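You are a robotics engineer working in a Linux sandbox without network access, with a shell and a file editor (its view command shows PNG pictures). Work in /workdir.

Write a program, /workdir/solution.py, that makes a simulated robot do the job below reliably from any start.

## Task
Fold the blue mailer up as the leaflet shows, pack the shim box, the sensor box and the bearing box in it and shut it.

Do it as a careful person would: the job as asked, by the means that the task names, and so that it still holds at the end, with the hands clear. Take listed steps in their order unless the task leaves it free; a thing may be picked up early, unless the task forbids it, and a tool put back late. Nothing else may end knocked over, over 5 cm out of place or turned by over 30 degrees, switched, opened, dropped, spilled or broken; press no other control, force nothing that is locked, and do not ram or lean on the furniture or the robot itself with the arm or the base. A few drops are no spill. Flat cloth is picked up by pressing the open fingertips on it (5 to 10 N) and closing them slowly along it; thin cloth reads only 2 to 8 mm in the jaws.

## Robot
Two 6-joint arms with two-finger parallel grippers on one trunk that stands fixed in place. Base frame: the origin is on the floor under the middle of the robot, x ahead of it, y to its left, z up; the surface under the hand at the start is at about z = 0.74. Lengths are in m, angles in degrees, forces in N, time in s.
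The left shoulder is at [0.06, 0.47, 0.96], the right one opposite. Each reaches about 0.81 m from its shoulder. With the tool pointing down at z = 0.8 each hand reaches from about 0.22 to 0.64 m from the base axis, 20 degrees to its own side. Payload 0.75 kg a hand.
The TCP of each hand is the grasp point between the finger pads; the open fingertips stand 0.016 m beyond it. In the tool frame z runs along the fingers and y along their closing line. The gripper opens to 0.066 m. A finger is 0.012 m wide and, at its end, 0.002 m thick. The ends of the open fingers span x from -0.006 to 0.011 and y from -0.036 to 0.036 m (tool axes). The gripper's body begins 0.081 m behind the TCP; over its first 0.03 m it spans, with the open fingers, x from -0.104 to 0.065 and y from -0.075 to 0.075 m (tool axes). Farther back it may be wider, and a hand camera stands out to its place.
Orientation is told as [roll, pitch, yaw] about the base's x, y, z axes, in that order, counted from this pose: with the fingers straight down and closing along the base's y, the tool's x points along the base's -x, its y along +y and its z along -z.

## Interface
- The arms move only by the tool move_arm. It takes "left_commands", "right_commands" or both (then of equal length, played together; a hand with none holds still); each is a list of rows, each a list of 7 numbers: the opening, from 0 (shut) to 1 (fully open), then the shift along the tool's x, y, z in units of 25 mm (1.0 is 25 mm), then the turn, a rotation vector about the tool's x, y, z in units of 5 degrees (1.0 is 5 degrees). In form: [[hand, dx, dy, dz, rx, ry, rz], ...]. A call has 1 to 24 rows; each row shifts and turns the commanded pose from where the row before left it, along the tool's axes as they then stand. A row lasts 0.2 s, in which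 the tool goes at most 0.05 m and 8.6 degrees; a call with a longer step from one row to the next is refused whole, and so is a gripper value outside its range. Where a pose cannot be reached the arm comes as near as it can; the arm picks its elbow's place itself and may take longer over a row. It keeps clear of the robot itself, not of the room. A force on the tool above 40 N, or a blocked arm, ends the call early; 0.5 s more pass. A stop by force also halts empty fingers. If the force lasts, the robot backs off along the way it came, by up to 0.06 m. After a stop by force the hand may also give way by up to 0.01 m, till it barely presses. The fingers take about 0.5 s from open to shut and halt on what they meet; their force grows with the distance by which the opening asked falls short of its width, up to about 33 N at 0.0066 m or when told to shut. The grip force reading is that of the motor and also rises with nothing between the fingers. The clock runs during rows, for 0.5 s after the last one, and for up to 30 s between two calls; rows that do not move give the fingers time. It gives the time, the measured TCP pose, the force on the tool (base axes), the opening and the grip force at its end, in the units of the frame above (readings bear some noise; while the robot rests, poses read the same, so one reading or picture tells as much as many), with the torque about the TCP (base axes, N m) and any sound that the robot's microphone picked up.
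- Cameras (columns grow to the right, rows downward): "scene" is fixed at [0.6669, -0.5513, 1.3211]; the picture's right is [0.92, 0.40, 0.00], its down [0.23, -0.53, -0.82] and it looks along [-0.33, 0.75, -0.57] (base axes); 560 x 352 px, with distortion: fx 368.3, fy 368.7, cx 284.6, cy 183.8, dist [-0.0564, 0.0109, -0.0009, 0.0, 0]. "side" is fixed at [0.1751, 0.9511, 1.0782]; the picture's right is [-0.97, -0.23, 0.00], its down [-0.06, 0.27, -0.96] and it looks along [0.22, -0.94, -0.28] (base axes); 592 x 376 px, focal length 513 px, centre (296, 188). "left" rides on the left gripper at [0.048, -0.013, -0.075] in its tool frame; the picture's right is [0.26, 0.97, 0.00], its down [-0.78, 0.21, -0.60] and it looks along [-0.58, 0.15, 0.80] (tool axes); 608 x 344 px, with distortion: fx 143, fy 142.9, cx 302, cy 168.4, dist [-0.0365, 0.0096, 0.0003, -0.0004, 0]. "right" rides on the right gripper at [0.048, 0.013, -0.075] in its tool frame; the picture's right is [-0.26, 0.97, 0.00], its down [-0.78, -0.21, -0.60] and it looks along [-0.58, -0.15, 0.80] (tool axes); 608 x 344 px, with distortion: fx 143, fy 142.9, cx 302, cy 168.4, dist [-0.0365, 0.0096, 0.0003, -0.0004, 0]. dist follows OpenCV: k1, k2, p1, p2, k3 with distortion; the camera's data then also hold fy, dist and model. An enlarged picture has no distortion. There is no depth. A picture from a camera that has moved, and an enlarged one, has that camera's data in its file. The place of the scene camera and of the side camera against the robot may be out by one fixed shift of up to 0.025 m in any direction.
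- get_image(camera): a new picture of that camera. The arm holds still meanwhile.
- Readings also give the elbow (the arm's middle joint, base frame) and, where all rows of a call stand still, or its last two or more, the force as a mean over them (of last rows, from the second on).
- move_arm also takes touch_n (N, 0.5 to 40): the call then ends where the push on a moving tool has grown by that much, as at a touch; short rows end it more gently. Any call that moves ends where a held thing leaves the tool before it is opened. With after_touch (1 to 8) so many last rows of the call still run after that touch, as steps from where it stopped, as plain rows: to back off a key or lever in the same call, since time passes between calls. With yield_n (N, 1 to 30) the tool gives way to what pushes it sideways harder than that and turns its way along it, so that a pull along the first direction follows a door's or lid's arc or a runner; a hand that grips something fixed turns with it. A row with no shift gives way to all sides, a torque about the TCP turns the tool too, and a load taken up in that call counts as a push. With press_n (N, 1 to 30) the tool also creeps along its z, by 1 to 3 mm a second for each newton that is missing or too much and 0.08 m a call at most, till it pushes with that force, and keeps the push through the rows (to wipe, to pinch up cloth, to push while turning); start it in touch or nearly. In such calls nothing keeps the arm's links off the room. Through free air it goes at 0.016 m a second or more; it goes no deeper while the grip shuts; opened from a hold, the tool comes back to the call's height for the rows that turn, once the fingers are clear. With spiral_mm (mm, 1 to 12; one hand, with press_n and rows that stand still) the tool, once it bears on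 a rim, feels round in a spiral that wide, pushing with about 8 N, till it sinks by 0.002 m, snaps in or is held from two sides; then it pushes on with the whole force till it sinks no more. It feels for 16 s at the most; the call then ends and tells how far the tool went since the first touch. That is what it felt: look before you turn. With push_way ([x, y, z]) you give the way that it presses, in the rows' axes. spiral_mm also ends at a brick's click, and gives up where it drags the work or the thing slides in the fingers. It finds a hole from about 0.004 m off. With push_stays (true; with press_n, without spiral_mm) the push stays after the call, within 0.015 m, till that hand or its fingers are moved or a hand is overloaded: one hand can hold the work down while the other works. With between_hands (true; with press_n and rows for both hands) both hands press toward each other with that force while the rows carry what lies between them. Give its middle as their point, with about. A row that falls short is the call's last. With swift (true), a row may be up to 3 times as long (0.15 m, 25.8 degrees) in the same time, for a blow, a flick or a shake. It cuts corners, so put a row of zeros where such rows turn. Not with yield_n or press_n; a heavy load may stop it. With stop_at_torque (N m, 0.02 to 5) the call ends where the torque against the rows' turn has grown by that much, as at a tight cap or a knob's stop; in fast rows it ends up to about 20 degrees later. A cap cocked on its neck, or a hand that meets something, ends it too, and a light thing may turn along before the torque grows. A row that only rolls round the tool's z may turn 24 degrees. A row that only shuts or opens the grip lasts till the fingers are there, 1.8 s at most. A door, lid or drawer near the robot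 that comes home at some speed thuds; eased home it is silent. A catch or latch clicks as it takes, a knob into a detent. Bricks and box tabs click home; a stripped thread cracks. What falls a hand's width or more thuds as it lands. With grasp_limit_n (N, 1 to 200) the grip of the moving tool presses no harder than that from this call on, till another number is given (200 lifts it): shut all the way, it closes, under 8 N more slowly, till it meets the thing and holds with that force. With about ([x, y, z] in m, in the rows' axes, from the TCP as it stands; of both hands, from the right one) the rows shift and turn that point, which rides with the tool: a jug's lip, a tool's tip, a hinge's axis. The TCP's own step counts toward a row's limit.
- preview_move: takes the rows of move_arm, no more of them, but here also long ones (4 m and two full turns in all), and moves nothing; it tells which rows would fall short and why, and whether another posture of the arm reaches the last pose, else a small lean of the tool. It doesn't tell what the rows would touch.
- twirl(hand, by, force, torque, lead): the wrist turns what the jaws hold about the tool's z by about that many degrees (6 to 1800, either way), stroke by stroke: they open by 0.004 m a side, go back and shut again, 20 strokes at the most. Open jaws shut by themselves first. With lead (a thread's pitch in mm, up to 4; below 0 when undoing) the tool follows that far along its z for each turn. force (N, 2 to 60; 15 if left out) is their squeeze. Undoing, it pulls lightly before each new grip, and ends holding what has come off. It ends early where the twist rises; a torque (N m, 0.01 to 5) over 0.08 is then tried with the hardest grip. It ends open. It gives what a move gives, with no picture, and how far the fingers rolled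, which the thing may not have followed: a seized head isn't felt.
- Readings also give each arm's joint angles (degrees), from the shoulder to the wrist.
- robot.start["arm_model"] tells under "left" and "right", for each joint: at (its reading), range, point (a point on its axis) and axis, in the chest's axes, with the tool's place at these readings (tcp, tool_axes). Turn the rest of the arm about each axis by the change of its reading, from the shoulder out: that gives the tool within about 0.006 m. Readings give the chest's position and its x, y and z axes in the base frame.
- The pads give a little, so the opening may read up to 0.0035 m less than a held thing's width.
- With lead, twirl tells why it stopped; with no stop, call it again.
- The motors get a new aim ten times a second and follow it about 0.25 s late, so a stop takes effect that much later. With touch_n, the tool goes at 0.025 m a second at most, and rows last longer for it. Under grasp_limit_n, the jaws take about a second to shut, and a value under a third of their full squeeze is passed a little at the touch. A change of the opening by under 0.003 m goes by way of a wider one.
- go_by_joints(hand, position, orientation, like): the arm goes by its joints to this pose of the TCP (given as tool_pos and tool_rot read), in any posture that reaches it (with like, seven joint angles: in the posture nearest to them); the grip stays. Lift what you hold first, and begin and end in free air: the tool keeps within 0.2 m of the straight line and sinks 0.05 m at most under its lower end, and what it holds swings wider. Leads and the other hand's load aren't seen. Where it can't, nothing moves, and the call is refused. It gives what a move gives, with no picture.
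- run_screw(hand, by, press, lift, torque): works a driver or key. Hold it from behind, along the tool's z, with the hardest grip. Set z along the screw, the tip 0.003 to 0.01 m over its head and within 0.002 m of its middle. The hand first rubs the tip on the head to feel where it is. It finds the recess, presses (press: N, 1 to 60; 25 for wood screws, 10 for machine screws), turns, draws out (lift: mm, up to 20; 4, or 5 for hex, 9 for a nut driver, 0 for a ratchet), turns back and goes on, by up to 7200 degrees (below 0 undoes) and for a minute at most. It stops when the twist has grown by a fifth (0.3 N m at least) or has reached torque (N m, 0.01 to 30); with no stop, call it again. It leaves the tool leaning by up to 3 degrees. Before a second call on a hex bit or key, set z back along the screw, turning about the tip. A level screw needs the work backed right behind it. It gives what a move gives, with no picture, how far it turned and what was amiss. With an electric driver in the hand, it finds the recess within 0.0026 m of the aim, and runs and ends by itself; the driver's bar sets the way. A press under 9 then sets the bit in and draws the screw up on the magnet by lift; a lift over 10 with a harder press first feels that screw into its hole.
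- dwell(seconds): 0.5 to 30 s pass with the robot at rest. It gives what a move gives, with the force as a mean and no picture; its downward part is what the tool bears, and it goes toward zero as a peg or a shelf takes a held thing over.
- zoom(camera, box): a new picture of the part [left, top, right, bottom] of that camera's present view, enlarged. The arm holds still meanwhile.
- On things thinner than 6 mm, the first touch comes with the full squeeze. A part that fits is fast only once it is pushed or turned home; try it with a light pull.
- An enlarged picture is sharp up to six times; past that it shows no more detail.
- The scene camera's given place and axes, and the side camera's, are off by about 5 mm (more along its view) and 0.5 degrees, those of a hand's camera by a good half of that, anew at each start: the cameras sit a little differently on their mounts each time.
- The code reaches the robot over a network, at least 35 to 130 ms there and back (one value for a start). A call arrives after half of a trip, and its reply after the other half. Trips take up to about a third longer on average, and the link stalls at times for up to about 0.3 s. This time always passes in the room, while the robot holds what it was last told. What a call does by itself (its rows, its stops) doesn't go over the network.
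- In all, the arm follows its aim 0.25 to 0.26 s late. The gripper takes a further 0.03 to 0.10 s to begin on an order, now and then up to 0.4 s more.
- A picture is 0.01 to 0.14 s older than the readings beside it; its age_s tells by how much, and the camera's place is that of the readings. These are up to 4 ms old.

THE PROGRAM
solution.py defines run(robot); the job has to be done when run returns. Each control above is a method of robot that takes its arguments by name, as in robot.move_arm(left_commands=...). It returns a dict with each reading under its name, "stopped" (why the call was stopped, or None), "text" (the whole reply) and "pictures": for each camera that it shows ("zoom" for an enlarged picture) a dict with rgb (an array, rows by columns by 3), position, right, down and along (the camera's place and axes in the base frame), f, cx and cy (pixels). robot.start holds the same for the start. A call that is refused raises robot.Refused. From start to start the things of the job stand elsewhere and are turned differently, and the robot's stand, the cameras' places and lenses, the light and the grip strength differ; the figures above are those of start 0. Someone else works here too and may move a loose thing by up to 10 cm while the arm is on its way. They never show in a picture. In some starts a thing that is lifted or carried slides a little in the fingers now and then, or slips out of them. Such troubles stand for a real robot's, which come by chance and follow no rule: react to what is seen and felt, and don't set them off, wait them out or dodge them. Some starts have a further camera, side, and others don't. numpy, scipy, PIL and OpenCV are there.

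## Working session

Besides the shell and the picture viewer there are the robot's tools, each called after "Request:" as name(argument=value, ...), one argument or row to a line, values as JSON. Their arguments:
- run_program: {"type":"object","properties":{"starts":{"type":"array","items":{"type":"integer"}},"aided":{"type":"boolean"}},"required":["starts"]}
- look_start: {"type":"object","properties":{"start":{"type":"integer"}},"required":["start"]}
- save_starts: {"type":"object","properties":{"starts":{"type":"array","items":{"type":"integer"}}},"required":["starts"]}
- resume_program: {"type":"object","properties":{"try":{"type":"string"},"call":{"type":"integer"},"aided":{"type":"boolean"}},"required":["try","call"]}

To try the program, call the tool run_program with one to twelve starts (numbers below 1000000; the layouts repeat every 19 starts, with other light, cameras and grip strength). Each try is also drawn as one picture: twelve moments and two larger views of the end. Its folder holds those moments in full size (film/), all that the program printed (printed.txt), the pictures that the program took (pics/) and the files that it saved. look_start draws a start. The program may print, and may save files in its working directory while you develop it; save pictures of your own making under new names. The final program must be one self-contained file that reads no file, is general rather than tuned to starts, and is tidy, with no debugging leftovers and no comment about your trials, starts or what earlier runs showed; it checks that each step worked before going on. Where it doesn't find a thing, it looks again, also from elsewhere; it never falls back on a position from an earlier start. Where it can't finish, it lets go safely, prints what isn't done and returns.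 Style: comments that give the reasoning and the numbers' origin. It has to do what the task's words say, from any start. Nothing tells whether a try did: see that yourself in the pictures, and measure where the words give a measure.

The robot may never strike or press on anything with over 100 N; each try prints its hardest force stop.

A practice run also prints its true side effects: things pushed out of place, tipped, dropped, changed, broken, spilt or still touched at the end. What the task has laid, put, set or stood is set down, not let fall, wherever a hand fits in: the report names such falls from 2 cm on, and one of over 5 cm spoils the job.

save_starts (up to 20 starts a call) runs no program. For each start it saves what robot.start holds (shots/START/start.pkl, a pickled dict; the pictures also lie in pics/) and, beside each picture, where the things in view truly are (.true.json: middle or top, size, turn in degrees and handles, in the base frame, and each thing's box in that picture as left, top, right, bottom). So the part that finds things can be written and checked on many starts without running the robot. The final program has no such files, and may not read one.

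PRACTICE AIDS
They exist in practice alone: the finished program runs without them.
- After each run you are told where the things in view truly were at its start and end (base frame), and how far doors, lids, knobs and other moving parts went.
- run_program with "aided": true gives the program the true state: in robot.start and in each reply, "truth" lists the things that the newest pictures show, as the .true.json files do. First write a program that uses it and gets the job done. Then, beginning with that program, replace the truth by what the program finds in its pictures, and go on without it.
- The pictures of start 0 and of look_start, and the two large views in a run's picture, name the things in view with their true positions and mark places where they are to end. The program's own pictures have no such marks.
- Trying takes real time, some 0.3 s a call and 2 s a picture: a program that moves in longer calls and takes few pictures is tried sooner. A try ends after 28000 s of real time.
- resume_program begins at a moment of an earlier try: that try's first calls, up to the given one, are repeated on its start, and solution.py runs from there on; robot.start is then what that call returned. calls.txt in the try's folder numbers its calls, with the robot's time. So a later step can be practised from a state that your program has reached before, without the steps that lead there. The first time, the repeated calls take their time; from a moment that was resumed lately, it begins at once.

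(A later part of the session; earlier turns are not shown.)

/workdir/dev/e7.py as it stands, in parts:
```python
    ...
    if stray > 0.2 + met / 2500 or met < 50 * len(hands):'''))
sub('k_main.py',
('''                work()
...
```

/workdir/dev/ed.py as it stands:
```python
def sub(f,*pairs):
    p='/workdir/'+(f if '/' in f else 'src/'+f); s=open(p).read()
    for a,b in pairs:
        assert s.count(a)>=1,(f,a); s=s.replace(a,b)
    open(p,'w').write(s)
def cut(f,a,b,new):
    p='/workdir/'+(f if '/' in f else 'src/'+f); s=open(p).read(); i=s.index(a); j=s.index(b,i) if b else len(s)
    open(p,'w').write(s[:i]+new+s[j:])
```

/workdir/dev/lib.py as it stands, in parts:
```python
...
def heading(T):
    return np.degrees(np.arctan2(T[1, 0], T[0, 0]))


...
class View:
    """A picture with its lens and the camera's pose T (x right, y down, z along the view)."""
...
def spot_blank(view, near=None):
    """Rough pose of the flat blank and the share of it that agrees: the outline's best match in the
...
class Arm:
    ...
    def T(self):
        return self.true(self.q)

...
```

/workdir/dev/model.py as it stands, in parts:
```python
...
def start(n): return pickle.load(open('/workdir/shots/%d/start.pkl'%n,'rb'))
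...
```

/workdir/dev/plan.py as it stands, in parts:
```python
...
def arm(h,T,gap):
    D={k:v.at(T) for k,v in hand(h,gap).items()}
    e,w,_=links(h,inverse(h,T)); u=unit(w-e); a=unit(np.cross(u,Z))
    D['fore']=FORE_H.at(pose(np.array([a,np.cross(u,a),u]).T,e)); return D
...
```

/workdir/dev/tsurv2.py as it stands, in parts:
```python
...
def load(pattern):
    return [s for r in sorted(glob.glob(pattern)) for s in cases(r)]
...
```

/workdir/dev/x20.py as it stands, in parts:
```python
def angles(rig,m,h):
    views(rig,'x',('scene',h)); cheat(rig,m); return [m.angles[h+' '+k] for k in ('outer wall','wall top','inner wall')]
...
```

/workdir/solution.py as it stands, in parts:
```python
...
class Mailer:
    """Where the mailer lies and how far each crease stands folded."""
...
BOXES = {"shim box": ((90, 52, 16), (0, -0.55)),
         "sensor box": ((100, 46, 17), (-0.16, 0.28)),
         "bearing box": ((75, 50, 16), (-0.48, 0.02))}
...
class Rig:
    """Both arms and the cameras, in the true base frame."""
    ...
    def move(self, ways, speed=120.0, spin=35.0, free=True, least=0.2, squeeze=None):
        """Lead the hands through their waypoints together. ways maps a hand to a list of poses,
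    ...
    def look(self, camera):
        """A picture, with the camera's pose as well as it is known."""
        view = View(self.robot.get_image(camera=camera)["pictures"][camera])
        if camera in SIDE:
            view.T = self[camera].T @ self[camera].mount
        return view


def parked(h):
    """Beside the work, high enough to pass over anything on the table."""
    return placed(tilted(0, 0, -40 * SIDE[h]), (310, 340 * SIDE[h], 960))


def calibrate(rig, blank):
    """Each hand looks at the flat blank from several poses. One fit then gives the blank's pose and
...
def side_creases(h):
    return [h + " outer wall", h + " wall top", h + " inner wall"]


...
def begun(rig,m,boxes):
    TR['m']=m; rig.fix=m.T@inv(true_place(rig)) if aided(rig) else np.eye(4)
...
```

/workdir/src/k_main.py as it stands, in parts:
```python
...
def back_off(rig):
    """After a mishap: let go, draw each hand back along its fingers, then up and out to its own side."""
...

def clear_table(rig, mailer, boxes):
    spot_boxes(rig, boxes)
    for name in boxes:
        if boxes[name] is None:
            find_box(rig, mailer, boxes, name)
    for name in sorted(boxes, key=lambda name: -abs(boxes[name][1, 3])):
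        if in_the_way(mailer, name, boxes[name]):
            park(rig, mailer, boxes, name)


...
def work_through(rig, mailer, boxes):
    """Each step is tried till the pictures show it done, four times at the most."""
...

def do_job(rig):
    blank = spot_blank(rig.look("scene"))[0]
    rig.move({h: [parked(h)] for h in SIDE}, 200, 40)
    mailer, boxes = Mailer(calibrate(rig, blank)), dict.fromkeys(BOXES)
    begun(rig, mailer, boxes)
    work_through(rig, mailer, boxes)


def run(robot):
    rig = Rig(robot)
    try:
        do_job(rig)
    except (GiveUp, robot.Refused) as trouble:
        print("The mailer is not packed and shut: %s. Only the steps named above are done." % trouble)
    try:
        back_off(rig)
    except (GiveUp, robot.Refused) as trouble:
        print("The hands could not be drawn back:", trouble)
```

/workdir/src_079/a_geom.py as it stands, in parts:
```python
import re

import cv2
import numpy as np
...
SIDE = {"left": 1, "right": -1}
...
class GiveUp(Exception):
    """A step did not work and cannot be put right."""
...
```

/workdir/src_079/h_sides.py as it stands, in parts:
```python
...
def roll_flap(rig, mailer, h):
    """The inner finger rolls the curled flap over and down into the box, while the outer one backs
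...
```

```bash
cd /workdir; cat src/e_fold.py src/f_walls.py
```

```text
# ---------------------------------------------------------------- ways of working the card

# Where the mailer is worked on: flat, it just fits between the trunk and the things at the back of the
# table; with its back wall up, it lies where the hands reach all round it.
FIRST, WORK = on_table(345, 0, 0), on_table(408, 3, 0)


def from_side(h, frame, slant):
    """Tool axes that come from this hand's side and close across a panel, slanting toward its x."""
    z, y = frame[:3, :3] @ vec(sind(slant), -SIDE[h] * cosd(slant), 0), SIDE[h] * frame[:3, 2]
    return np.array([np.cross(y, z), y, z]).T


def shift_blank(rig, mailer, goal):
    """Slide the mailer to goal under a fingertip of each hand: the pads grip the card far better
    than the table does, so the hands' readings also tell where it has got to. On the flat blank each
    hand takes the spot nearest to x = 340, well within reach and off the trunk; later it takes the side flap."""
    if mailer.angles["back wall"] < 30:
        poses = {h: placed(tilted(-80 * s, 18, -20 * s), min(
            (at(mailer.T, (x, s * y, CARD + 0.7)) for x, y in ((0, 150), (45, 150), (90, 115), (185, 110))),
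            key=lambda p: abs(p[0] - 340))) for h, s in SIDE.items()}
    else:
        poses = {h: placed(mailer.tool(h, -90, 15, -120), at(mailer.T, (-20, s * 180, CARD + 0.7))) for h, s in SIDE.items()}
    rig.travel({h: (pose(p=50 * Z) @ poses[h], 0) for h in SIDE})
    rig.hold(poses, 5)
    before = np.array([at(inv(mailer.T) @ rig[h].T, tip()) for h in SIDE])
    # The table's drag (friction about 0.5) is given to the joints too, or the fingers would dig in.
    way = np.array([at(blend(mailer.T, goal, t), before) for t in np.linspace(0, 1, 6)])
    rig.move({h: [(placed(poses[h][:3, :3], b), 0, 3 * (b - a) / (np.linalg.norm(b - a) + 1) - 5 * Z)
                  for a, b in zip(way[:-1, k], way[1:, k])] for k, h in enumerate(SIDE)}, 40)
    after = np.array([at(rig[h].T, tip()) for h in SIDE])
    yaw = np.degrees(np.diff([np.arctan2(*(p[0] - p[1])[1::-1]) for p in (before, after)]))[0]
    mailer.T = on_table(*(after.mean(0) - rot(yaw * Z) @ before.mean(0))[:2], yaw)
    rig.let_up(*SIDE, by=50)


def carry(rig, mailer, goal):
    """Slide the mailer to goal by its upright front wall, which one hand takes by the top 14 mm."""
    frame, shift = mailer.frame("front wall"), goal @ inv(mailer.T)
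    grips = [(h, placed(from_side(h, frame, slant) @ rot(roll * Z), at(frame, (-115.5, 24 * s, CARD / 2))))
             for h, s in SIDE.items() for slant in (90, 75, 60) for roll in (0, 180)]
    room, h, T = max(((min(ease(mailer, h, T, 26), slack(h, shift @ T)), h, T) for h, T in grips), key=lambda way: way[0])
    if room > 6:
        rig.travel({h: (pose(p=55 * Z) @ T, 26)})
        rig.move({h: [T]}, 80)
        rig.move({h: [(T, 0)] * 3}, free=False, squeeze=200)
        rig.move({h: [shift @ T]}, 40, 15, free=False)
        mailer.T = goal
        rig.move({h: [(shift @ T, 26), shift @ T, pose(p=55 * Z) @ shift @ T]}, 80, free=False, least=0.4)


def bring(rig, mailer):
    """Slide the mailer to the work place unless it lies there. The folding pushes it away from the robot,
    and beyond these bounds the wrists run out of reach."""
    for _ in range(2):
        flat = mailer.angles["back wall"] < 30
        goal = FIRST if flat else WORK
        x, y, _, _, _, yaw = apart(goal, mailer.T)
        if np.linalg.norm((x, y, 2 * yaw)) < 14 or not flat and -16 < x < 25 and abs(y) < 25 and abs(yaw) < 8:
            return
        (carry if mailer.angles["front wall"] > 70 else shift_blank)(rig, mailer, goal)
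        trace(rig, "brought")
        survey(rig, mailer)


def lift_ear(rig, mailer, end):
    """Raise a flat left ear by its cut edge and keep it at 30 degrees till its crease has taken a set; tells
    whether it stayed up. One fingertip stands on the wall behind the crease. The other lands on the table
    3 mm outside the edge, closes on it with a light force, and rises with it by friction."""
    arm, edge = rig["left"], mailer.T @ pose(rot(90 * Z), (92 * end, 142.5, 0))
    axis, shut = edge[:3, 1], FULL_GAP - 20
    R = max((edge[:3, :3] @ rot(np.degrees(2.8 / FULL_GAP) * Y) @ rot(yaw * Z) @ DOWN for yaw in (90, -90)),
            key=lambda R: -abs(inverse("left", placed(R, edge[:3, 3]))[5]))
    finger = np.sign(R[:, 1] @ edge[:3, 0])

    def to(z):
        return placed(R, at(edge, (3, 0, z)), tip(finger, FULL_GAP))
    rig.move({"left": [(to(35), FULL_GAP)]}, 200, 50)
    rig.move({"left": [to(8)]}, 60)
    rig.settle("left", within=1.5)
    rig.move({"left": [to(-2)]}, 15, free=False)
    arm.from_here()
    arm.part, arm.drag, arm.push = tip(-finger, FULL_GAP), np.zeros(6), -10 * Z
    pivot, T = at(arm.T, arm.part), pose(p=-1.5 * edge[:3, 0]) @ arm.T
    rig.move({"left": [(turn_about(pivot, 0.5 * axis) @ T, shut)] * 5}, free=False, squeeze=5.5)
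    # The ear is 52.5 mm long and the fingertips are 63 mm apart, so the hand turns less than the ear.
    rig.move({"left": [turn_about(pivot, -a * 52.5 / 63 * axis) @ T for a in np.linspace(0, 30, 11)[1:]]},
             20, 10, free=False)
    if arm.gap > shut + 2:
        rig.wait(5)
    held = arm.gap > shut + 2
    arm.from_here()
    arm.part, arm.push = tip(), NO_PUSH
    rig.move({"left": [(arm.aim, FULL_GAP), pose(p=15 * Z + 6 * edge[:3, 0]) @ arm.aim]}, 60, free=False, least=0.4)
    return held


# ---------------------------------------------------------------- front and back wall

SET = 0.58      # a crease that is held bent for 12 s keeps this share of the angle


def lean_on(rig, h, steps, newtons=0.0, load=0.0):
    """Lead a fingertip through steps of (pose, gap, normal) against a springy flap, bearing down with load.
    The arm is softer than the crease, so the push along the normal is raised by what the last step fell short."""
    arm = rig[h]
    for T, gap, normal in steps:
        arm.part = tip(1, gap)
        rig.move({h: [(T, gap, newtons * normal - load * Z)]}, 30, 20, free=False)
        short = normal @ (at(arm.aim, arm.part) - at(arm.T, arm.part))
        newtons = float(np.clip(newtons + 0.7 * short / arm.give(normal), 0, 12))
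    return newtons


def along(table, x):
    """The table's other columns, interpolated at x in its first."""
    table = np.array(table, float)
    return [np.interp(x, table[:, 0], column) for column in table.T[1:]]


# The left hand as a fork, one finger behind the wall's left end and the ear between the fingers:
# wall angle, then the tool's direction, tilt, roll and opening that keep it off the table and the lid.
FORK = {"back wall": [(0, -90, 60, 0, 66), (12, -90, 65, 5, 66), (25, -95, 72, 20, 66), (40, -100, 75, 35, 66),
                      (60, -100, 76, 55, 66), (80, -96, 74, 75, 66), (98, -95, 71, 92, 66), (112, -95, 67, 92, 66),
                      (134, -95, 65, 93, 66), (144, -99, 59, 100, 66), (160, -95, 52, 102, 66)],
        "front wall": [(0, -90, 60, 0, 66), (12, -90, 64, -5, 66), (25, -85, 68, -20, 66), (40, -80, 70, -35, 66),
                       (60, -80, 67, -55, 66), (80, -84, 63, -75, 66), (98, -85, 61, -90, 66), (112, -85, 59, -90, 56),
                       (126, -82, 56, -90, 46), (140, -80, 52, -90, 36), (160, -80, 46, -90, 30)]}


def fork(mailer, wall, angle, y=82, z=0, r=57):
    """Pose, opening and push direction of the fork with its fingertip r up the wall's outer face."""
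    toward, tilt, roll, gap = along(FORK[wall], angle)
    frame = mailer.frame(wall, {wall: angle})
    point = at(frame, (np.sign(PANELS[wall][1][0]) * (56.5 + r), y, z))
    # Past upright the push turns downward, so that the table's friction alone can hold the mailer.
    way = mailer.frame(wall, {wall: np.interp(angle, (0, 80, 104, 130, 160), (0, 80, 136, 168, 173))})[:3, 2]
    return placed(mailer.tool("left", toward, tilt, toward + 90, roll), point, tip(1, gap)), gap, way


def fork_shut(mailer, wall, angle, r):
    """The fork shut on the wall's end and its ear, and turned outward as far as the arm's reach allows. That
    bends the ear out: left as it was lifted, it would jam on the side flap as the wall passes upright."""
    end, ear = np.sign(PANELS[wall][1][0]), "left %s ear" % wall.split()[0]
    frame = mailer.frame(wall, {wall: angle})
    bent = mailer.frame(ear, {wall: angle, ear: np.interp(angle, (78, 102, 128), (-6, -21, -16))})
    R = from_side("left", bent, {1: -17, -1: 32}[end]) @ rot(180 * Z)
    return placed(R, at(frame, (end * (56.5 + r), 85, 0.5))), 0, frame[:3, 2]


def hold_floor(rig, mailer, h, spot, lean, newtons):
    T = placed(mailer.tool(h, *lean), at(mailer.T, (*spot, CARD + 1.5)))
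    rig.travel({h: (pose(p=40 * Z) @ T, 0)})
    rig.hold({h: T}, newtons)


def fork_under(rig, mailer, wall, spot, lean):
    """Slide a finger under the raised left ear and on under the flat wall."""
    arm, end = rig["left"], np.sign(PANELS[wall][1][0])
    arm.part = tip(1, FULL_GAP)

    def to(y, tilt, z):
        return placed(mailer.tool("left", -90, tilt, 0), at(mailer.T, (104 * end, y, z)), arm.part)
    rig.move({"left": [to(155, 30, 25), to(152, 58, 10), to(150, 58, 5)]}, 80)
    rig.settle("left")
    hold_floor(rig, mailer, "right", spot, lean, 14)
    # The fingertip rises as soon as it is under the ear: pushed along the table, it would dig in.
    rig.move({"left": [to(139, 58, 5.2), fork(mailer, wall, 0, 122, 6.5, 52)[0]]}, 30, free=False)
    if arm.off > 12:
        raise GiveUp("the finger did not get under the ear")
    rig.move({"left": [(fork(mailer, wall, 0, 88, 7, 52)[0], FULL_GAP, -1.5 * mailer.T[:3, 1])]}, 30, free=False)


def fork_in(rig, mailer, wall):
    angle = mailer.angles[wall] - 7
    rig["left"].part = tip(1, FULL_GAP)
    out, gap, _ = fork(mailer, wall, angle, y=175)
    rig.travel({"left": (pose(p=50 * Z) @ out, gap)})
    rig.move({"left": [out, fork(mailer, wall, angle)[0]]}, 80)


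def fork_out(rig, mailer, wall, held):
    """Let the wall spring back from where it was held, and draw the fork out sideways."""
    mailer.angles[wall] = SET * held
    T, gap, way = fork(mailer, wall, (held + 2 * SET * held) / 3)
    rig.move({"left": [(T, gap, way), (*fork(mailer, wall, SET * held)[:2], NO_PUSH)]}, 40, 20, free=False)
    out = fork(mailer, wall, SET * held - 7, y=175)[0]
    rig.move({"left": [fork(mailer, wall, SET * held - 7)[0], out, pose(p=70 * Z) @ out]}, 100)
    rig["left"].part = tip()


def drag(rig, mailer, h, shift):
    """The hand that holds the floor down slides the mailer along."""
    arm = rig[h]
    arm.from_here()
    start = arm.aim
    rig.move({h: [(pose(p=0.1 * shift) @ start, 0, 6 * unit(shift) - 12 * Z), pose(p=shift) @ start]}, 35, free=False)
    mailer.T = pose(p=(at(arm.T, tip()) - at(start, tip())) * (1, 1, 0)) @ mailer.T


def raise_wall(rig, mailer, wall):
    """Lift the wall's left ear, get a finger under it and keep the wall upright till it has taken a set."""
    end = np.sign(PANELS[wall][1][0])
    spot, lean = {1: ((5, -10), (5, 30, -85)), -1: ((15, -40), (-45, 24, -178))}[end]
    rig.travel({"left": (placed(mailer.tool("left", -90, 10, 0), at(mailer.T, (92 * end, 170, 130))), FULL_GAP),
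                "right": (placed(mailer.tool("right", *lean), at(mailer.T, (-20, -150, 140))), 0)})
    for _ in range(4):
        glance(rig, mailer, ["left"], 3)
        if lift_ear(rig, mailer, end):
            break
        rig.move({"left": [pose(p=70 * Z) @ rig["left"].aim]})
    else:
        raise GiveUp("the ear of the %s would not lift" % wall)
    trace(rig, "lifted")
    fork_under(rig, mailer, wall, spot, lean)
    lean_on(rig, "left", [fork(mailer, wall, a) for a in (12, 25, 40, 52, 64, 76, 82)])
    rig.wait(8)
    trace(rig, "up")
    fork_out(rig, mailer, wall, 84)
    rig.travel({"left": (beside(mailer, "left"), FULL_GAP)})
    # With the wall still flat, the lid would slide into whatever stands behind the work place.
    if glance(rig, mailer, ["left"], 6, unsure=[wall]) and mailer.angles[wall] > 30:
        drag(rig, mailer, "right", WORK[:3, 3] - mailer.T[:3, 3])
    rig.let_up("right", by=10)
    rig.move({"right": [pose(p=mailer.T[:3, :3] @ way) @ rig["right"].aim for way in ((-5, -10, 40), (-15, -110, 100))]})


def overbend(rig, mailer, wall, angle):
    """Bend a raised wall far over the floor, so that it springs back to upright."""
    arm, helper, end = rig["left"], rig["right"], np.sign(PANELS[wall][1][0])
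    spot, lean = {1: ((-38, -15), (0, 47, -90)), -1: ((26, -81), (-90, 50, -88))}[end]
    if end < 0:
        # The helper's rail has to pass under the lid's wing.
        R = mailer.tool("right", *lean)
        rig.travel({"right": (placed(R, at(mailer.T, (-10, -150, 70))), 0)})
        rig.move({"right": [placed(R, at(mailer.T, (15, -125, 16)))]})
        rig.hold({"right": placed(R, at(mailer.T, (*spot, CARD + 1.5)))}, 22)
    else:
        hold_floor(rig, mailer, "right", spot, lean, 19)
    grip, y, r = helper.T, 82, 62
    fork_in(rig, mailer, wall)
    first = max(mailer.angles[wall] + 4, 78)
    newtons = lean_on(rig, "left", [fork(mailer, wall, a, r=r) for a in np.linspace(mailer.angles[wall] + 4, first, 3)])
    # Shut on the wall, the hand also presses the mailer's left side down, or it would turn about the helper.
    T, _, way = fork_shut(mailer, wall, first, r)
    rig.move({"left": [(T, 0, newtons * way), T]}, 40, 25, free=False, least=0.4, squeeze=200)
    trace(rig, "shut %.1f" % arm.gap)
    last = 102 if end > 0 else 128      # as far as the wrist rolls, or the gripper's rail clears the table
    newtons = lean_on(rig, "left", [fork_shut(mailer, wall, a, r) for a in np.arange(last, first - 4, -8)[::-1]], newtons, 9)
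    rig.wait(4 if end > 0 else 1)
    trace(rig, "over F%.1f" % newtons)

    def press(a, newtons):
        T, gap, way = fork(mailer, wall, a, y, r=r)
        arm.part = tip(1, gap)
        return T, gap, newtons * way

    def felt():
        """The wall's angle from the fingertip's place; the finger meets the front wall 5 mm ahead of its tip."""
        x, _, z = at(inv(mailer.T @ pose(p=(56.5 * end, 0, CARD / 2))) @ arm.T, arm.part)
        return np.degrees(np.arctan2(z, x * end) + (2 if end > 0 else -6) / np.hypot(x, z))
    newtons = 5.0 if end > 0 else 13.0
    rig.move({"left": [press(last, newtons)]}, 40, 25, free=False)
    for a in [a for a in (118, 134, 143) if a > last] + [angle] * 8:
        rig.move({"left": [press(a - 2, newtons)]}, 15, 10, free=False)
        rig.wait(1.5 if a < angle else 2.5)
        mailer.T, grip = pose(p=(at(helper.T, tip()) - at(grip, tip())) * (1, 1, 0)) @ mailer.T, helper.T
        trace(rig, "F%.1f felt %.0f" % (newtons, felt()))
        newtons = float(np.clip(newtons + 0.6 * (a - felt()) + 2.5 * (a < angle), 5, 24))
    held = felt()
    rig.move({"left": [press(135, 6), press(122, 3)]}, 45, 30, free=False)
    fork_out(rig, mailer, wall, held)
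    # The side flaps have bent the ears outward, and the helper has bent the lid back.
    mailer.angles.update({"%s %s ear" % (h, wall.split()[0]): -15 for h in SIDE})
    if end > 0:
        mailer.angles["lid"] = -12
    rig.let_up("right", by=10)
    rig.move({"right": [pose(p=mailer.T[:3, :3] @ way) @ helper.aim
                        for way in {1: [(-10, -30, 40), (-25, -120, 90)], -1: [(-10, -50, 5), (-40, -80, 70)]}[end]]})
```

```bash
cd /workdir; cat src/g_ears.py src/h_sides.py
```

```text
# ---------------------------------------------------------------- the ears

def enter_floor(rig, mailer, h, x, y, tilt, newtons=22):
    """Come in between the raised walls and hold the floor down, y toward the hand's own side."""
    R = mailer.tool(h, 0, tilt, -180)
    T = placed(R, at(mailer.T, (x, y * SIDE[h], CARD + 1.5)))
    rig.travel({h: (placed(R, at(mailer.T, (-15, y * SIDE[h], 120))), 0)})
    rig.move({h: [pose(p=mailer.T[:3, :3] @ (-4, 0, 40)) @ T]})
    rig.hold({h: T}, newtons)


def leave_floor(rig, mailer, h):
    rig.let_up(h, by=10)
    y = at(inv(mailer.T) @ rig[h].aim, tip())[1]
    rig.move({h: [placed(mailer.tool(h, 0, 14, -180), at(mailer.T, (-22, y, 120)))]})


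def overfold(rig, mailer, h, flap, R, station, reach, swept, pinched={}, dip=0):
    """Fold an ear or a wing, at station along its crease and reach out from it. The open hand comes from
    the side, and its inner finger sweeps the flap round; then the jaws pinch the flap against its parent
    panel, so that it springs back to a little past square. swept and pinched tell how the other creases
    stand meanwhile. With dip, the sweep begins that much lower, and pauses to let the crease yield.
    Tells whether the jaws had both panels."""
    arm, s, out = rig[h], SIDE[h], SIDE[h] * mailer.T[:3, 1]
    parent, (_, crease), _, _ = PANELS[flap]
    inner = np.sign(R[:, 1] @ mailer.frame(parent)[:3, 2])

    def step(angle, pinch=False):
        frame = mailer.frame(flap, {flap: angle, **(pinched if pinch else swept)})
        radius, low = reach - min(angle / 10, 7), np.interp(angle, (20, 80), (dip, 0))
        gap = radius * sind(angle) + 5 if pinch else FULL_GAP
        push = angle / 40 * (-sind(angle) * out if pinch else frame[:3, 2])
        # The hand dips by turning about its camera, 140 mm back, which has no room to go lower.
        axes = rot(np.degrees(low / 140) * s * mailer.T[:3, 0]) @ R
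        return placed(axes, at(frame, (station - low, crease + s * radius, -1)), tip(inner, gap)), gap, push
    start = placed(step(0)[0][:3, :3], at(mailer.frame(flap), (station - dip, crease + s * reach, -17)), tip(inner, FULL_GAP))
    rig.travel({h: (pose(p=60 * out + 60 * Z) @ start, FULL_GAP)})
    rig.move({h: [pose(p=30 * out) @ start, start]}, 100)
    arm.part = tip(inner, FULL_GAP)
    for angles in ((0, 20, 36), (50,)) if dip else ((0, 25, 50),):
        rig.move({h: [step(a) for a in angles]}, 35, free=False)
        if dip:
            rig.wait(4)
            trace(rig, "paused")
    rig.move({h: [step(75), step(100)]}, 35, free=False)
    trace(rig, "swept")
    # A jammed flap holds the hand back by 25 mm or more.
    folded = arm.off < 15
    if folded:
        arm.part = tip()
        rig.move({h: [step(a, True) for a in (118, 140, 160, 175)]}, 25, free=False, least=0.6, squeeze=200)
        rig.wait(7)
        trace(rig, "held gap %.0f" % arm.gap)
        folded = 6 < arm.gap < 14       # two panels and the wedge between them
        rig.move({h: [step(a, True)[:2] + (NO_PUSH,) for a in (150, 125, 105, 90)]}, 40, free=False, least=0.4)
    else:
        rig.move({h: [step(50), step(20), (start, FULL_GAP, NO_PUSH)]}, 50, free=False)
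        arm.part = tip()
    if folded:
        mailer.angles[flap] = 100
    away = pose(p=75 * out) @ arm.aim
    rig.move({h: [away, pose(p=40 * out + 40 * Z) @ away]}, 120)
    return folded


def fold_ear(rig, mailer, h, wall):
    """The pinch also puts the wall upright. Nothing backs the back wall: a quick push high on its ear
    would take it past upright, and the ear's corner would jam on the side flap."""
    end = np.sign(PANELS[wall][1][0])
    R = mailer.tool(h, -88, 66, 2, 88) if end > 0 else mailer.tool(h, -88, 52, 2, -88)
    return overfold(rig, mailer, h, "%s %s ear" % (h, wall.split()[0]), R, 96.5 * end, 43,
                    {wall: 86}, {wall: 91}, 14.5 * (end > 0))


def fold_ears(rig, mailer, h):
    """The other hand holds the floor; for the front ear its finger leans back as a stop for the wall. Each ear
    is first looked at from a place that does not see it edge-on."""
    other = OTHER[h]
    enter_floor(rig, mailer, other, -4, 28, 19)
    for end, x in (("front", 20), ("back", -35)):
        ear = "%s %s ear" % (h, end)
        if mailer.angles[ear] <= 75:
            rig.travel({h: (beside(mailer, h, x), FULL_GAP)})
            glance(rig, mailer, [h], 4, loose=[ear])
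            if not fold_ear(rig, mailer, h, end + " wall"):
                break
    rig.travel({h: (beside(mailer, h), FULL_GAP)})
    leave_floor(rig, mailer, other)


# ---------------------------------------------------------------- the double side walls

def on_flap(mailer, h, wall, curl, r):
    """A point on the inner wall's outer face, r from its crease, and that face's inward normal, with
    the outer wall at the angle wall and the two creases at the wall's top bent by curl in all."""
    top = np.interp(curl, (0, 40, 90, 110, 150, 163, 172, 180), (0, 14, 58, 72, 88, 88, 74, 72))
    frame = mailer.frame(h + " inner wall", {h + " outer wall": wall, h + " wall top": top, h + " inner wall": curl - top})
    return at(frame, (0, SIDE[h] * (173.1 + r), 0)), frame[:3, 2]


def straddle(rig, mailer, h):
    """Hold the floor down with the inner finger, the outer one beyond the side wall: so the gripper's
    rail is out of the way of the inner wall that the other hand rolls over."""
    arm, s = rig[h], SIDE[h]
    R, arm.part = mailer.T[:3, :3] @ rot(4 * s * X) @ tilted(0, 12, 180), tip(s, FULL_GAP)
    rig.travel({h: (placed(R, at(mailer.T, (-12, 62 * s, 120)), arm.part), FULL_GAP)})
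    T = placed(R, at(mailer.T, (0, 65 * s, CARD + 1.5)), arm.part)
    rig.move({h: [pose(p=40 * Z) @ T]})
    rig.hold({h: T}, 22)


def unstraddle(rig, mailer, h):
    rig.let_up(h, by=10)
    rig.move({h: [pose(p=mailer.T[:3, :3] @ (-15, 5 * SIDE[h], 100)) @ rig[h].aim]})
    rig[h].part = tip()


def catch_flap(rig, mailer, h):
    """Raise the flat side flap by its end. The outer fingertip lands on the table just beyond the cut
    edge, closes on it and rises with it by friction, in slow steps: a quick start strips it off.
    The flap is kept up till it has taken a set."""
    arm, s, gap = rig[h], SIDE[h], FULL_GAP - 18
    out = s * mailer.T[:3, 1]

    def to(z):
        return placed(mailer.tool(h, -90, 10, 0), at(mailer.T, (0, s * 248.5, z)), tip(s, FULL_GAP))
    rig.travel({h: (to(20), FULL_GAP)})
    rig.move({h: [to(8)]}, 60)
    rig.settle(h, within=1.5)
    rig.move({h: [to(-1.5)]}, 15, free=False)
    arm.from_here()
    T, arm.part, arm.drag = arm.T, tip(s, gap), np.zeros(6)
    low = pose(p=-9 * sind(10) * Z) @ T
    rig.move({h: [(T, FULL_GAP, -6 * Z), (low, gap, -6 * Z - 4 * out), low, low, low]}, free=False, squeeze=200)
    for a in (0, 2, 4, 7, 10, 14, 19, 25, 32):
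        rig.move({h: [(pose(p=79 * (sind(a) * Z - (1 - cosd(a)) * out)) @ low, gap, -4 * out)]}, 20, free=False, least=0.6)
        # With no edge to push on, the 4 N carry the finger some 10 mm past its aim.
        if out @ (at(arm.T, arm.part) - at(arm.aim, arm.part)) < -5:
            break
    else:
        rig.wait(3.5)
    trace(rig, "held %d" % a)
    arm.from_here()
    arm.part, arm.push = tip(), NO_PUSH
    rig.move({h: [(pose(p=15 * out + 3 * Z) @ arm.aim, FULL_GAP), pose(p=35 * out + 15 * Z) @ arm.aim]}, 60, free=False, least=0.4)
    rig.move({h: [pose(p=45 * Z - 25 * out) @ arm.aim]})


def curl_flap(rig, mailer, h):
    """One finger scoops under the flap's raised end and keeps the flap curled up till its three
    creases have taken a set."""
    arm, s = rig[h], SIDE[h]
    out, arm.part = s * mailer.T[:3, 1], tip(s, FULL_GAP)

    def to(y, tilt, z):
        return placed(mailer.tool(h, -90, tilt, 0), at(mailer.T, (0, s * y, z)), arm.part)

    def scoop(wall, curl, r, tilt=60, gap=FULL_GAP, newtons=0):
        point, normal = on_flap(mailer, h, wall, curl, r)
        swing, arm.part = max(0, wall - 20) / 4, tip(s, gap)
        return placed(mailer.tool(h, swing - 90, tilt, swing), point, arm.part), gap, newtons * normal
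    rig.move({h: [(to(262, 35, 35), FULL_GAP), to(258, 60, 13), to(255, 60, 6.5)]}, 80)
    rig.settle(h)
    rig.move({h: [to(224, 60, 7)]}, 30, free=False)
    rig.move({h: [scoop(*step) for step in (
        (8, 18, 54), (18, 24, 54, 60, 66, 0.5), (34, 30, 52, 60, 66, 1), (52, 32, 50, 60, 60, 1.5),
        (70, 34, 48, 60, 45, 2), (86, 40, 46, 58, 25, 2.5), (90, 46, 46, 55, 5, 3))]}, 45, 25, free=False)
    rig.wait(5)
    trace(rig, "held")
    rig.move({h: [scoop(76, 38, 46, 55, 0, 1.5), scoop(56, 32, 48, 55, 0), scoop(36, 24, 52, 55, 0)]}, 60, free=False)
    rig.move({h: [pose(p=50 * out) @ arm.aim, pose(p=70 * out + 60 * Z) @ arm.aim]}, 100)
    arm.part = tip()


def roll_flap(rig, mailer, h):
    """The inner finger rolls the curled flap over and down into the box, while the outer one backs
    the outer wall; then the jaws close on the double wall, and the tabs click into the floor."""
    arm, s = rig[h], SIDE[h]
    curled = mailer.angles[h + " wall top"] + mailer.angles[h + " inner wall"]

    def axes(tilt):
        """The hand leans away from the lid, to keep its camera off the wing."""
        return mailer.T[:3, :3] @ rot(-s * tilt * X) @ tilted(0, 10, -170 * s)

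    def step(wall, curl, r, tilt, newtons):
        point, normal = on_flap(mailer, h, wall, max(curl, min(curled, 80)), r)
        _, y, z = at(inv(mailer.T), point)
        gap = min((94.7 + z * cosd(wall) - s * y) / cosd(tilt) / cosd(10), FULL_GAP) if curl > 100 else 40
        arm.part = tip(s, gap)
        return placed(axes(tilt), point, arm.part), gap, newtons * normal

    def behind(wall, tilt, newtons):
        frame = mailer.frame(h + " outer wall", {h + " outer wall": wall})
        return placed(axes(tilt), at(frame, (0, s * 155, 0)), tip(-s, FULL_GAP)), FULL_GAP, newtons * frame[:3, 2]
    if curled > 80:
        # It has been rolled before and has sprung back: the outer finger sets the outer wall up again.
        first = [behind(*row) for row in ((38, 40, 0), (55, 38, 0.5), (72, 32, 1.5), (87, 24, 2.5))] + [step(87, 112, 28, 20, 3)]
    else:
        # Pushed close to the top and stroked toward its end, the flap bends at the outer of the two top creases.
        first = [step(*row) for row in ((30, 22, 34, 18, 0), (56, 28, 24, 20, 0.5), (76, 34, 17, 22, 1.5), (88, 44, 14, 22, 2.5),
                                        (88, 66, 15, 22, 3.5), (88, 90, 18, 22, 4), (87, 110, 24, 20, 3))]
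    start, gap, _ = first[0]
    rig.travel({h: (pose(p=70 * Z + 15 * s * mailer.T[:3, 1]) @ start, gap)})
    rig.move({h: [start]}, 80)
    rig.move({h: first[1:]}, 30, free=False, least=0.6, squeeze=200)
    trace(rig, "roll gap %.0f" % arm.gap)
    if arm.off > 12:
        raise GiveUp("the %s flap does not roll over" % h)
    # The outer wall is left 2 to 4 degrees short of upright: leaning in, it would wedge the ears under the flap.
    for rows in (((86, 130, 40, 14, 1.5), (86, 150, 56, 5, 1), (87, 164, 60, 1, 0)), ((89, 173, 61, 0, 0), (90, 180, 61, 0, 0))):
        rig.move({h: [step(*row) for row in rows]}, 30, free=False, least=0.6, squeeze=200)
        trace(rig, "roll gap %.0f" % arm.gap)
    arm.from_here()
    T, rig.heard = arm.aim, ""
    # Sliding down, the pinch draws the tabs into their slots; a push on the top then sets them home.
    rig.move({h: [(T, 0)] * 3}, free=False, squeeze=18)
    rig.move({h: [(pose(p=-drop * Z) @ T, 0, -14 * Z) for drop in (2, 4, 6, 6)]}, 20, free=False, least=0.4)
    trace(rig, "down gap %.0f" % arm.gap)
    arm.from_here()
    arm.part = tip()
    rig.move({h: [(arm.aim, 0, -5 * Z), (arm.aim, 24), (arm.aim, 24, NO_PUSH)]}, free=False, least=0.6)
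    mailer.angles.update({h + " outer wall": 90, h + " wall top": 82, h + " inner wall": 98})
    top = placed(arm.aim[:3, :3], at(mailer.T, (0, 89.5 * s, 77)))
    rig.move({h: [pose(p=15 * Z) @ top]}, 60, squeeze=200)
    if "click" not in rig.heard:
        rig.move({h: [(arm.aim, 0)]}, least=0.6)
        rig.settle(h)
        rig.hold({h: top}, 16)
        trace(rig, "pressed")
        rig.let_up(h, by=15)
    rig.move({h: [pose(p=25 * Z) @ arm.aim]})
    rig.travel({h: (beside(mailer, h), FULL_GAP)})
    return "click" in rig.heard


def fold_side(rig, mailer, h):
    creases = side_creases(h)
    straddle(rig, mailer, OTHER[h])
    if mailer.angles[h + " outer wall"] < 20:
        for _ in range(8):
            glance(rig, mailer, [h], loose=creases[2:])
            trace(rig, "end %.0f" % at(inv(mailer.T) @ mailer.frame(creases[2]), (0, 245 * SIDE[h], 0))[2])
            if at(inv(mailer.T) @ mailer.frame(creases[2]), (0, 245 * SIDE[h], 0))[2] > 10:
                break
            catch_flap(rig, mailer, h)
        else:
            raise GiveUp("the %s flap would not lift" % h)
        curl_flap(rig, mailer, h)
        mailer.angles.update(zip(creases, (50, 6, 20)))
        glance(rig, mailer, [h], unsure=creases)
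    if mailer.angles[h + " outer wall"] > 20 and roll_flap(rig, mailer, h):
        mailer.latched.add(h)
        mailer.angles.update(zip(creases + [h + " front ear", h + " back ear"], (90, 79, 101, 90, 90)))
    elif mailer.angles[h + " outer wall"] > 20:
        mailer.angles.update(zip(creases, (52, 40, 63)))        # where it springs back to
    unstraddle(rig, mailer, OTHER[h])
```

```bash
cd /workdir; for f in runs/07[89]_*/out.txt; do grep -E -A1 "click" $f | grep -v "^--" | grep -v click | awk '{printf "%s ",$1}'; echo -n "| "; grep -c click $f; done | sort | uniq -c; grep -h click runs/079_start34/out.txt; grep -h "TEXT" runs/07[89]_*/out.txt | sed 's/.*TEXT //; s/[0-9.]\+/N/g' | sort | uniq -c | sort -rn | head
```

```text
     21 down down | 2
      1 down seen | 2
   [403] TEXT heard: click, click
   [508] TEXT heard: click, click
     44 heard: click, click
      7 stopped in row N (left hand): the held thing left the tool; the commanded pose is now the
      4 stopped in row N (right hand): the held thing left the tool; the commanded pose is now th
      4 right hand out of reach, approached as far as the arm can: row N (row N: joint N at its en
      3 stopped in row N (left hand): the force on the tool passed its limit at N N (the readings
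      2 stopped in row N (right hand): the held thing left the tool; the commanded pose is now the
      1 stopped in row N (right hand): the force on the tool passed its limit at N N (the reading
      1 right hand out of reach, approached as far as the arm can: row N (row N: the arm would m
      1 left hand out of reach, approached as far as the arm can: row N (row N: the arm would me
```

```bash
cd /workdir/dev; python3 - <<'E'
from lib import *
import pickle,glob,time
print([round(float(spot_blank(View(pickle.load(open(f,'rb'))['pictures']['scene']))[1]),2) for f in sorted(glob.glob('../shots/*/start.pkl'))])
for f in sorted(glob.glob('../runs/079_*/log.pkl'))[:8]:
    L=pickle.load(open(f,'rb')); o=[]
    for e in L[:32]:
        if e['name']=='get_image' and (e['n']==1 or e['n']>28):
            c=e['k']['camera']; v=View(e['r']['pictures'][c]); T,s=spot_blank(v); o.append('%s %.2f (%.0f %.0f %.0f)'%(c,s,*T[:2,3],heading(T)))
    print(o)
E
```

```text
[0.86, 0.82, 0.82, 0.59, 0.75, 0.85, 0.84, 0.63, 0.8, 0.66, 0.84, 0.8, 0.86, 0.77, 0.89, 0.82, 0.81, 0.46, 0.65]
['scene 0.83 (282 18 -3)', 'scene 0.81 (282 18 -3)', 'left 0.33 (298 30 -3)', 'right 0.37 (290 26 0)']
['scene 0.77 (254 2 -3)', 'scene 0.48 (254 2 -3)', 'left 0.23 (146 70 147)', 'right 0.18 (270 10 -9)']
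['scene 0.79 (314 18 -30)', 'scene 0.79 (314 18 -30)', 'left 0.42 (342 30 -24)', 'right 0.38 (342 -6 -30)']
['scene 0.81 (314 -38 -15)', 'scene 0.42 (314 -30 -18)', 'left 0.20 (538 -130 -144)', 'right 0.50 (318 -42 -15)']
['scene 0.78 (270 146 -21)', 'scene 0.74 (270 146 -21)', 'left 0.59 (282 150 -21)', 'right 0.16 (294 134 -24)']
['scene 0.85 (314 -26 27)', 'scene 0.58 (314 -26 27)', 'left 0.24 (290 -26 27)', 'right 0.29 (306 -34 27)']
['scene 0.76 (250 50 0)', 'scene 0.62 (254 50 0)', 'left 0.39 (242 38 0)', 'right 0.26 (258 58 -3)']
['scene 0.89 (302 18 -15)', 'scene 0.81 (302 18 -15)', 'left 0.29 (322 34 -12)', 'right 0.25 (258 30 -9)']
```

```bash
cd /workdir/dev; cat > e8.py <<'E'
from ed import *
sub('a_geom.py',('import re\n\nimport cv2','''"""Folds the blue mailer as its leaflet shows, packs the three boxes in it and shuts it.

The hands' cameras first measure the flat blank, which also calibrates both arms against it. From then on a
model of the card, its place and the angle of each crease, is fitted to their pictures after every step, and
a step is done again until the fit shows it done. The card springs back, so each crease is bent past its
angle and held there, while the other hand keeps the mailer down.
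"""
import re

import cv2'''))
sub('h_sides.py',
('''    then the jaws close on the double wall, and the tabs click into the floor."""'''.replace('    then','the outer wall; then'),
 '''the outer wall; then the jaws close on the double wall, and the tabs click into the floor. Tells whether
    both have."""'''),
('''    arm, s = rig[h], SIDE[h]
    curled =''','''    arm, s, rig.heard = rig[h], SIDE[h], ""
    curled ='''),
('    T, rig.heard = arm.aim, ""\n','    T = arm.aim\n'),
('if "click" not in rig.heard:','if rig.heard.count("click") < 2:'),
('return "click" in rig.heard','return rig.heard.count("click") >= 2'),
('''    creases = side_creases(h)
    straddle''','''    creases = side_creases(h)
    # A loose wall springs back to about 50 degrees. One that has stayed up holds by a tab that has clicked already.
    stayed_up = mailer.angles[h + " outer wall"] > 83
    straddle'''),
('> 20 and roll_flap(rig, mailer, h):','> 20 and (roll_flap(rig, mailer, h) or stayed_up):'))
cut('k_main.py','def do_job',None,'''def do_job(rig):
    mailer, boxes = Mailer(find_blank(rig)), dict.fromkeys(BOXES)
    begun(rig, mailer, boxes)
    work_through(rig, mailer, boxes)


def run(robot):
    rig = Rig(robot)
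    try:
        do_job(rig)
    except (GiveUp, ValueError, robot.Refused) as trouble:
        print("The mailer is not packed and shut: %s. Only the steps named above are done." % trouble)
    try:
        back_off(rig)
    except (GiveUp, robot.Refused) as trouble:
        print("The hands could not be drawn back:", trouble)
''')
sub('k_main.py',('def clear_table','''def find_blank(rig):
    """Spot the blank from afar and measure it with the hands. If they do not find it there, all cameras look again."""
    views = [rig.look("scene")]
    rig.move({h: [parked(h)] for h in SIDE}, 200, 40)
    for _ in range(3):
        try:
            return calibrate(rig, max(map(spot_blank, views), key=lambda found: found[1])[0])
        except GiveUp as trouble:
            print("Looking for the blank:", trouble)
            back_off(rig)
        views = [rig.look(camera) for camera in ("scene", "left", "right")]
    raise GiveUp("the blank is not to be found")


def clear_table'''))
E
python3 e8.py; cd ..; ./build.sh dev/full.py | tail -5; cat dev/dry.py | head -40; ./final.sh; python3 -m pyflakes solution.py 2>&1 | head; grep -nE "trace|note|begun|stage\(|mishap\(" solution.py
```

```text
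Done: the right lid wing folded
Done: the lid shut
MISHAP #482 the left hand cannot reach [412.   5. 862.] in pack:1711 spy:30
DONE
dry: 1040 s shift_blank:984 l tip+1/Lbe -3,tip+1/Lwing -3,tip+1/lid -3; shift_blank:984 r tip-1/Rout -3,tip+1/Rout -3; lean_on:1064 l f-1/o_bracket 11; fork_out:1143 l f+1/Lfe 1; fork_in:1134 l f+1/Lfe 3; enter_floor:1245 r f+1/F 2,f-1/F 2; overfold:1274 l f-1/Lbe -1,f-1/Lfe 3; roll_flap:1448 l rail/o_rail 10; roll_flap:1461 l f+1/Lbe 2,f+1/Lfe 4; roll_flap:1448 r rail/o_rail 9; roll_flap:1461 r f-1/Rbe 3; set_down:1611 l rail/lid 4; pick:1598 r rail/plate 10
# dry run of solution.py with ideal arms: catches reach errors, python errors and clashes with table/plate/other arm
import sys,os,pickle,glob; sys.path.insert(0,'/workdir/dev')
import plan; from plan import *
os.makedirs('/tmp/dry',exist_ok=True); os.chdir('/tmp/dry')
G={'__name__':'x'}; exec(compile(open('/workdir/solution.py').read(),'solution.py','exec'),G)
N=int(sys.argv[1]) if len(sys.argv)>1 else 1
if G['CK']:
    last=dict(pickle.load(open(G['CK'],'rb'))['last'],text='')
else: last=start(N)
P0=pickle.load(open(G['CK'],'rb'))['start0'] if G['CK'] else last['pictures']
def dense(P): return np.vstack([P[:,None]*(1-t)+P[None]*t for t in (0,.15,.3,.5)]).reshape(-1,3)
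class Fake:
    Refused=RuntimeError; start=last; rig=None; t=0; seen={}
    def reply(s):
        r=dict(last,stopped=None,text='',clock=s.t)
        for h,a in s.rig.arms.items():
            T=forward(h,a.q_aim); R=T[:3,:3]@DOWN.T
            r[h+'_tool_pos']=list(T[:3,3]/1000); r[h+'_tool_rot']=list(np.degrees([np.arctan2(R[2,1],R[2,2]),-np.arcsin(R[2,0]),np.arctan2(R[1,0],R[0,0])])); r[h+'_finger_gap']=max(a.aim_gap,2)/1000
        return r
    def move_arm(s,**k): s.t+=.5+.2*len(k.get('left_commands',k.get('right_commands'))); return s.reply()
    def dwell(s,seconds): s.t+=seconds; return s.reply()
    def go_by_joints(s,**k): return s.reply()
    def get_image(s,camera): return dict(pictures={camera:P0.get(camera,P0['scene'])})
    def zoom(s,camera,box): return dict(pictures={'zoom':P0['scene']})
fake=Fake(); b=G['begin']
def begin(*a):
    r,st=b(*a); fake.rig=r; return r,st
G['begin']=begin; row=G['Arm'].row; worst={}; cnt=[0]
def spy(a,T,gap,push):
    o=row(a,T,gap,push); cnt[0]+=1
    if cnt[0]%3==0:
        f=sys._getframe(); ls=[]; free=False
        while f:
            if f.f_code.co_name=='move' and f.f_code.co_filename=='solution.py': free=f.f_locals['free']
            if f.f_code.co_filename=='solution.py' and f.f_code.co_name not in('move','travel','hold','let_up','settle','run'): ls.append('%s:%d'%(f.f_code.co_name,f.f_lineno))
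            f=f.f_back
        other=fake.rig[OTHER[a.h]]; W={k:RM[k] for k in('table','plate')}; W.update({'o_'+k:v for k,v in arm(other.h,other.aim,other.aim_gap).items()})
        found=[(d,x+'/'+y) for d,x,y in gaps(a.h,T,gap,W) if not(y=='table' and x[0] in 'tf' and x!='fore') and d<(4 if y=='table' else 12)]
        m=G['TR']['m']
        if free and m is not None:
 1863 13345 92375 solution.py
python3.13: No module named pyflakes
```

```bash
cd /workdir; cat src/*.py | sed -n 1700,1713p; sed -n 40,80p dev/dry.py | cut -c1-260; grep -B3 -A3 MISHAP /tmp/dry/out.txt | cut -c1-200
```

```text
    else:
        raise GiveUp("the %s cannot be gripped" % name)
    boxes[name] = None
    side, over, goal = way_in(h)
    # The box is carried low for as long as it can be, so that it has not far to fall if it slips.
    rig.travel({h: (pose(p=mailer.T[:3, :3] @ (0, 50 * SIDE[h], -71)) @ side, 0)}, 180)
    rig.move({h: [side, over]})
    set_down(rig, h, name, goal)
    del boxes[name]
    rig.move({h: [over, (over, FULL_GAP)]})
    lies_inside(rig, mailer, h, name)
    rig.move({h: [over, side]})


        if free and m is not None:
            ang={G['SHORT'][k]:v for k,v in m.angles.items()}; F=frames(ang)
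            found+=[(d,x+'/'+y) for d,x,y in gaps(a.h,T,gap,{n:SL[n].at(m.T@F[n]) for n in SL}) if d<(-2 if x[:3]=='tip' else 4)]
        if not any(l.startswith(('pack','park','find_box')) for l in ls): LOW.extend(p for H in arm(a.h,T,gap).values() if H.lo[2]<766 for p in dense(H.P) if p[2]<764)
        if slack(a.h,T)<5: found.append((slack(a.h,T),'slack'))
        for d,w in found: k=(ls[0],a.h,w); worst[k]=min(worst.get(k,99),d)
    return o
_cf=G['catch_flap']; G['catch_flap']=lambda rig,m,h:(_cf(rig,m,h),m.angles.update({h+' inner wall':13}))
for f in ('roll_flap','lift_ear'): G[f]=(lambda g:lambda *a,**k:g(*a,**k) or True)(G[f])
G['holds']=lambda *a:True
G['DRY']=True; G['glance']=lambda *a,**k:True; G['calibrate']=lambda rig,b:true_blank(N)
TT=true_things(N); BX={k:on_table(*1000*np.array(TT[k]['centre'][:2]),TT[k]['yaw']) for k in G['BOXES']}
G['spot_box']=lambda v,name,z=0,near=None:(BX[name] if near is None else near,1)
G['checkpoint']=G['note_box']=G['boxes_now']=lambda *a,**k:None
_ob=G['overbend']; G['overbend']=lambda rig,m,w,a:(_ob(rig,m,w,a),m.angles.update({w:84}),setattr(m,'T',on_table(*map(float,os.environ.get('AT','425,0,0').split(','))) if w[0]=='f' else m.T))
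LOW=[]
G['Arm'].row=spy; G['run'](fake)
out=open('out.txt').read() if G['_out'] else ''
if 'Traceback' in out: print(out[out.index('Traceback'):][-700:])
print(*[l for l in out.split('\n') if 'MISHAP' in l or 'DONE' in l or os.environ.get('V') and 'STAGE' in l],sep='\n'); np.save('/tmp/dry/low.npy',np.array(LOW))
by={}
for (l,h,w),v in worst.items(): by.setdefault(l+' '+h[0],[]).append((v,w))
print('dry: %.0f s'%fake.t,'; '.join(k+' '+','.join('%s %.0f'%(w,v) for v,w in sorted(x)[:3]) for k,x in by.items()))
   [480] TEXT 
   [481] TEXT 
   [482] TEXT 
MISHAP #482 the left hand cannot reach [412.   5. 862.] in pack:1711 spy:30
  at #482 t834 l[2 0 124] e[-9 -2 -15] r[-35 -200 150] e[0 0 0] 
   [483] TEXT 
   [484] TEXT 
```

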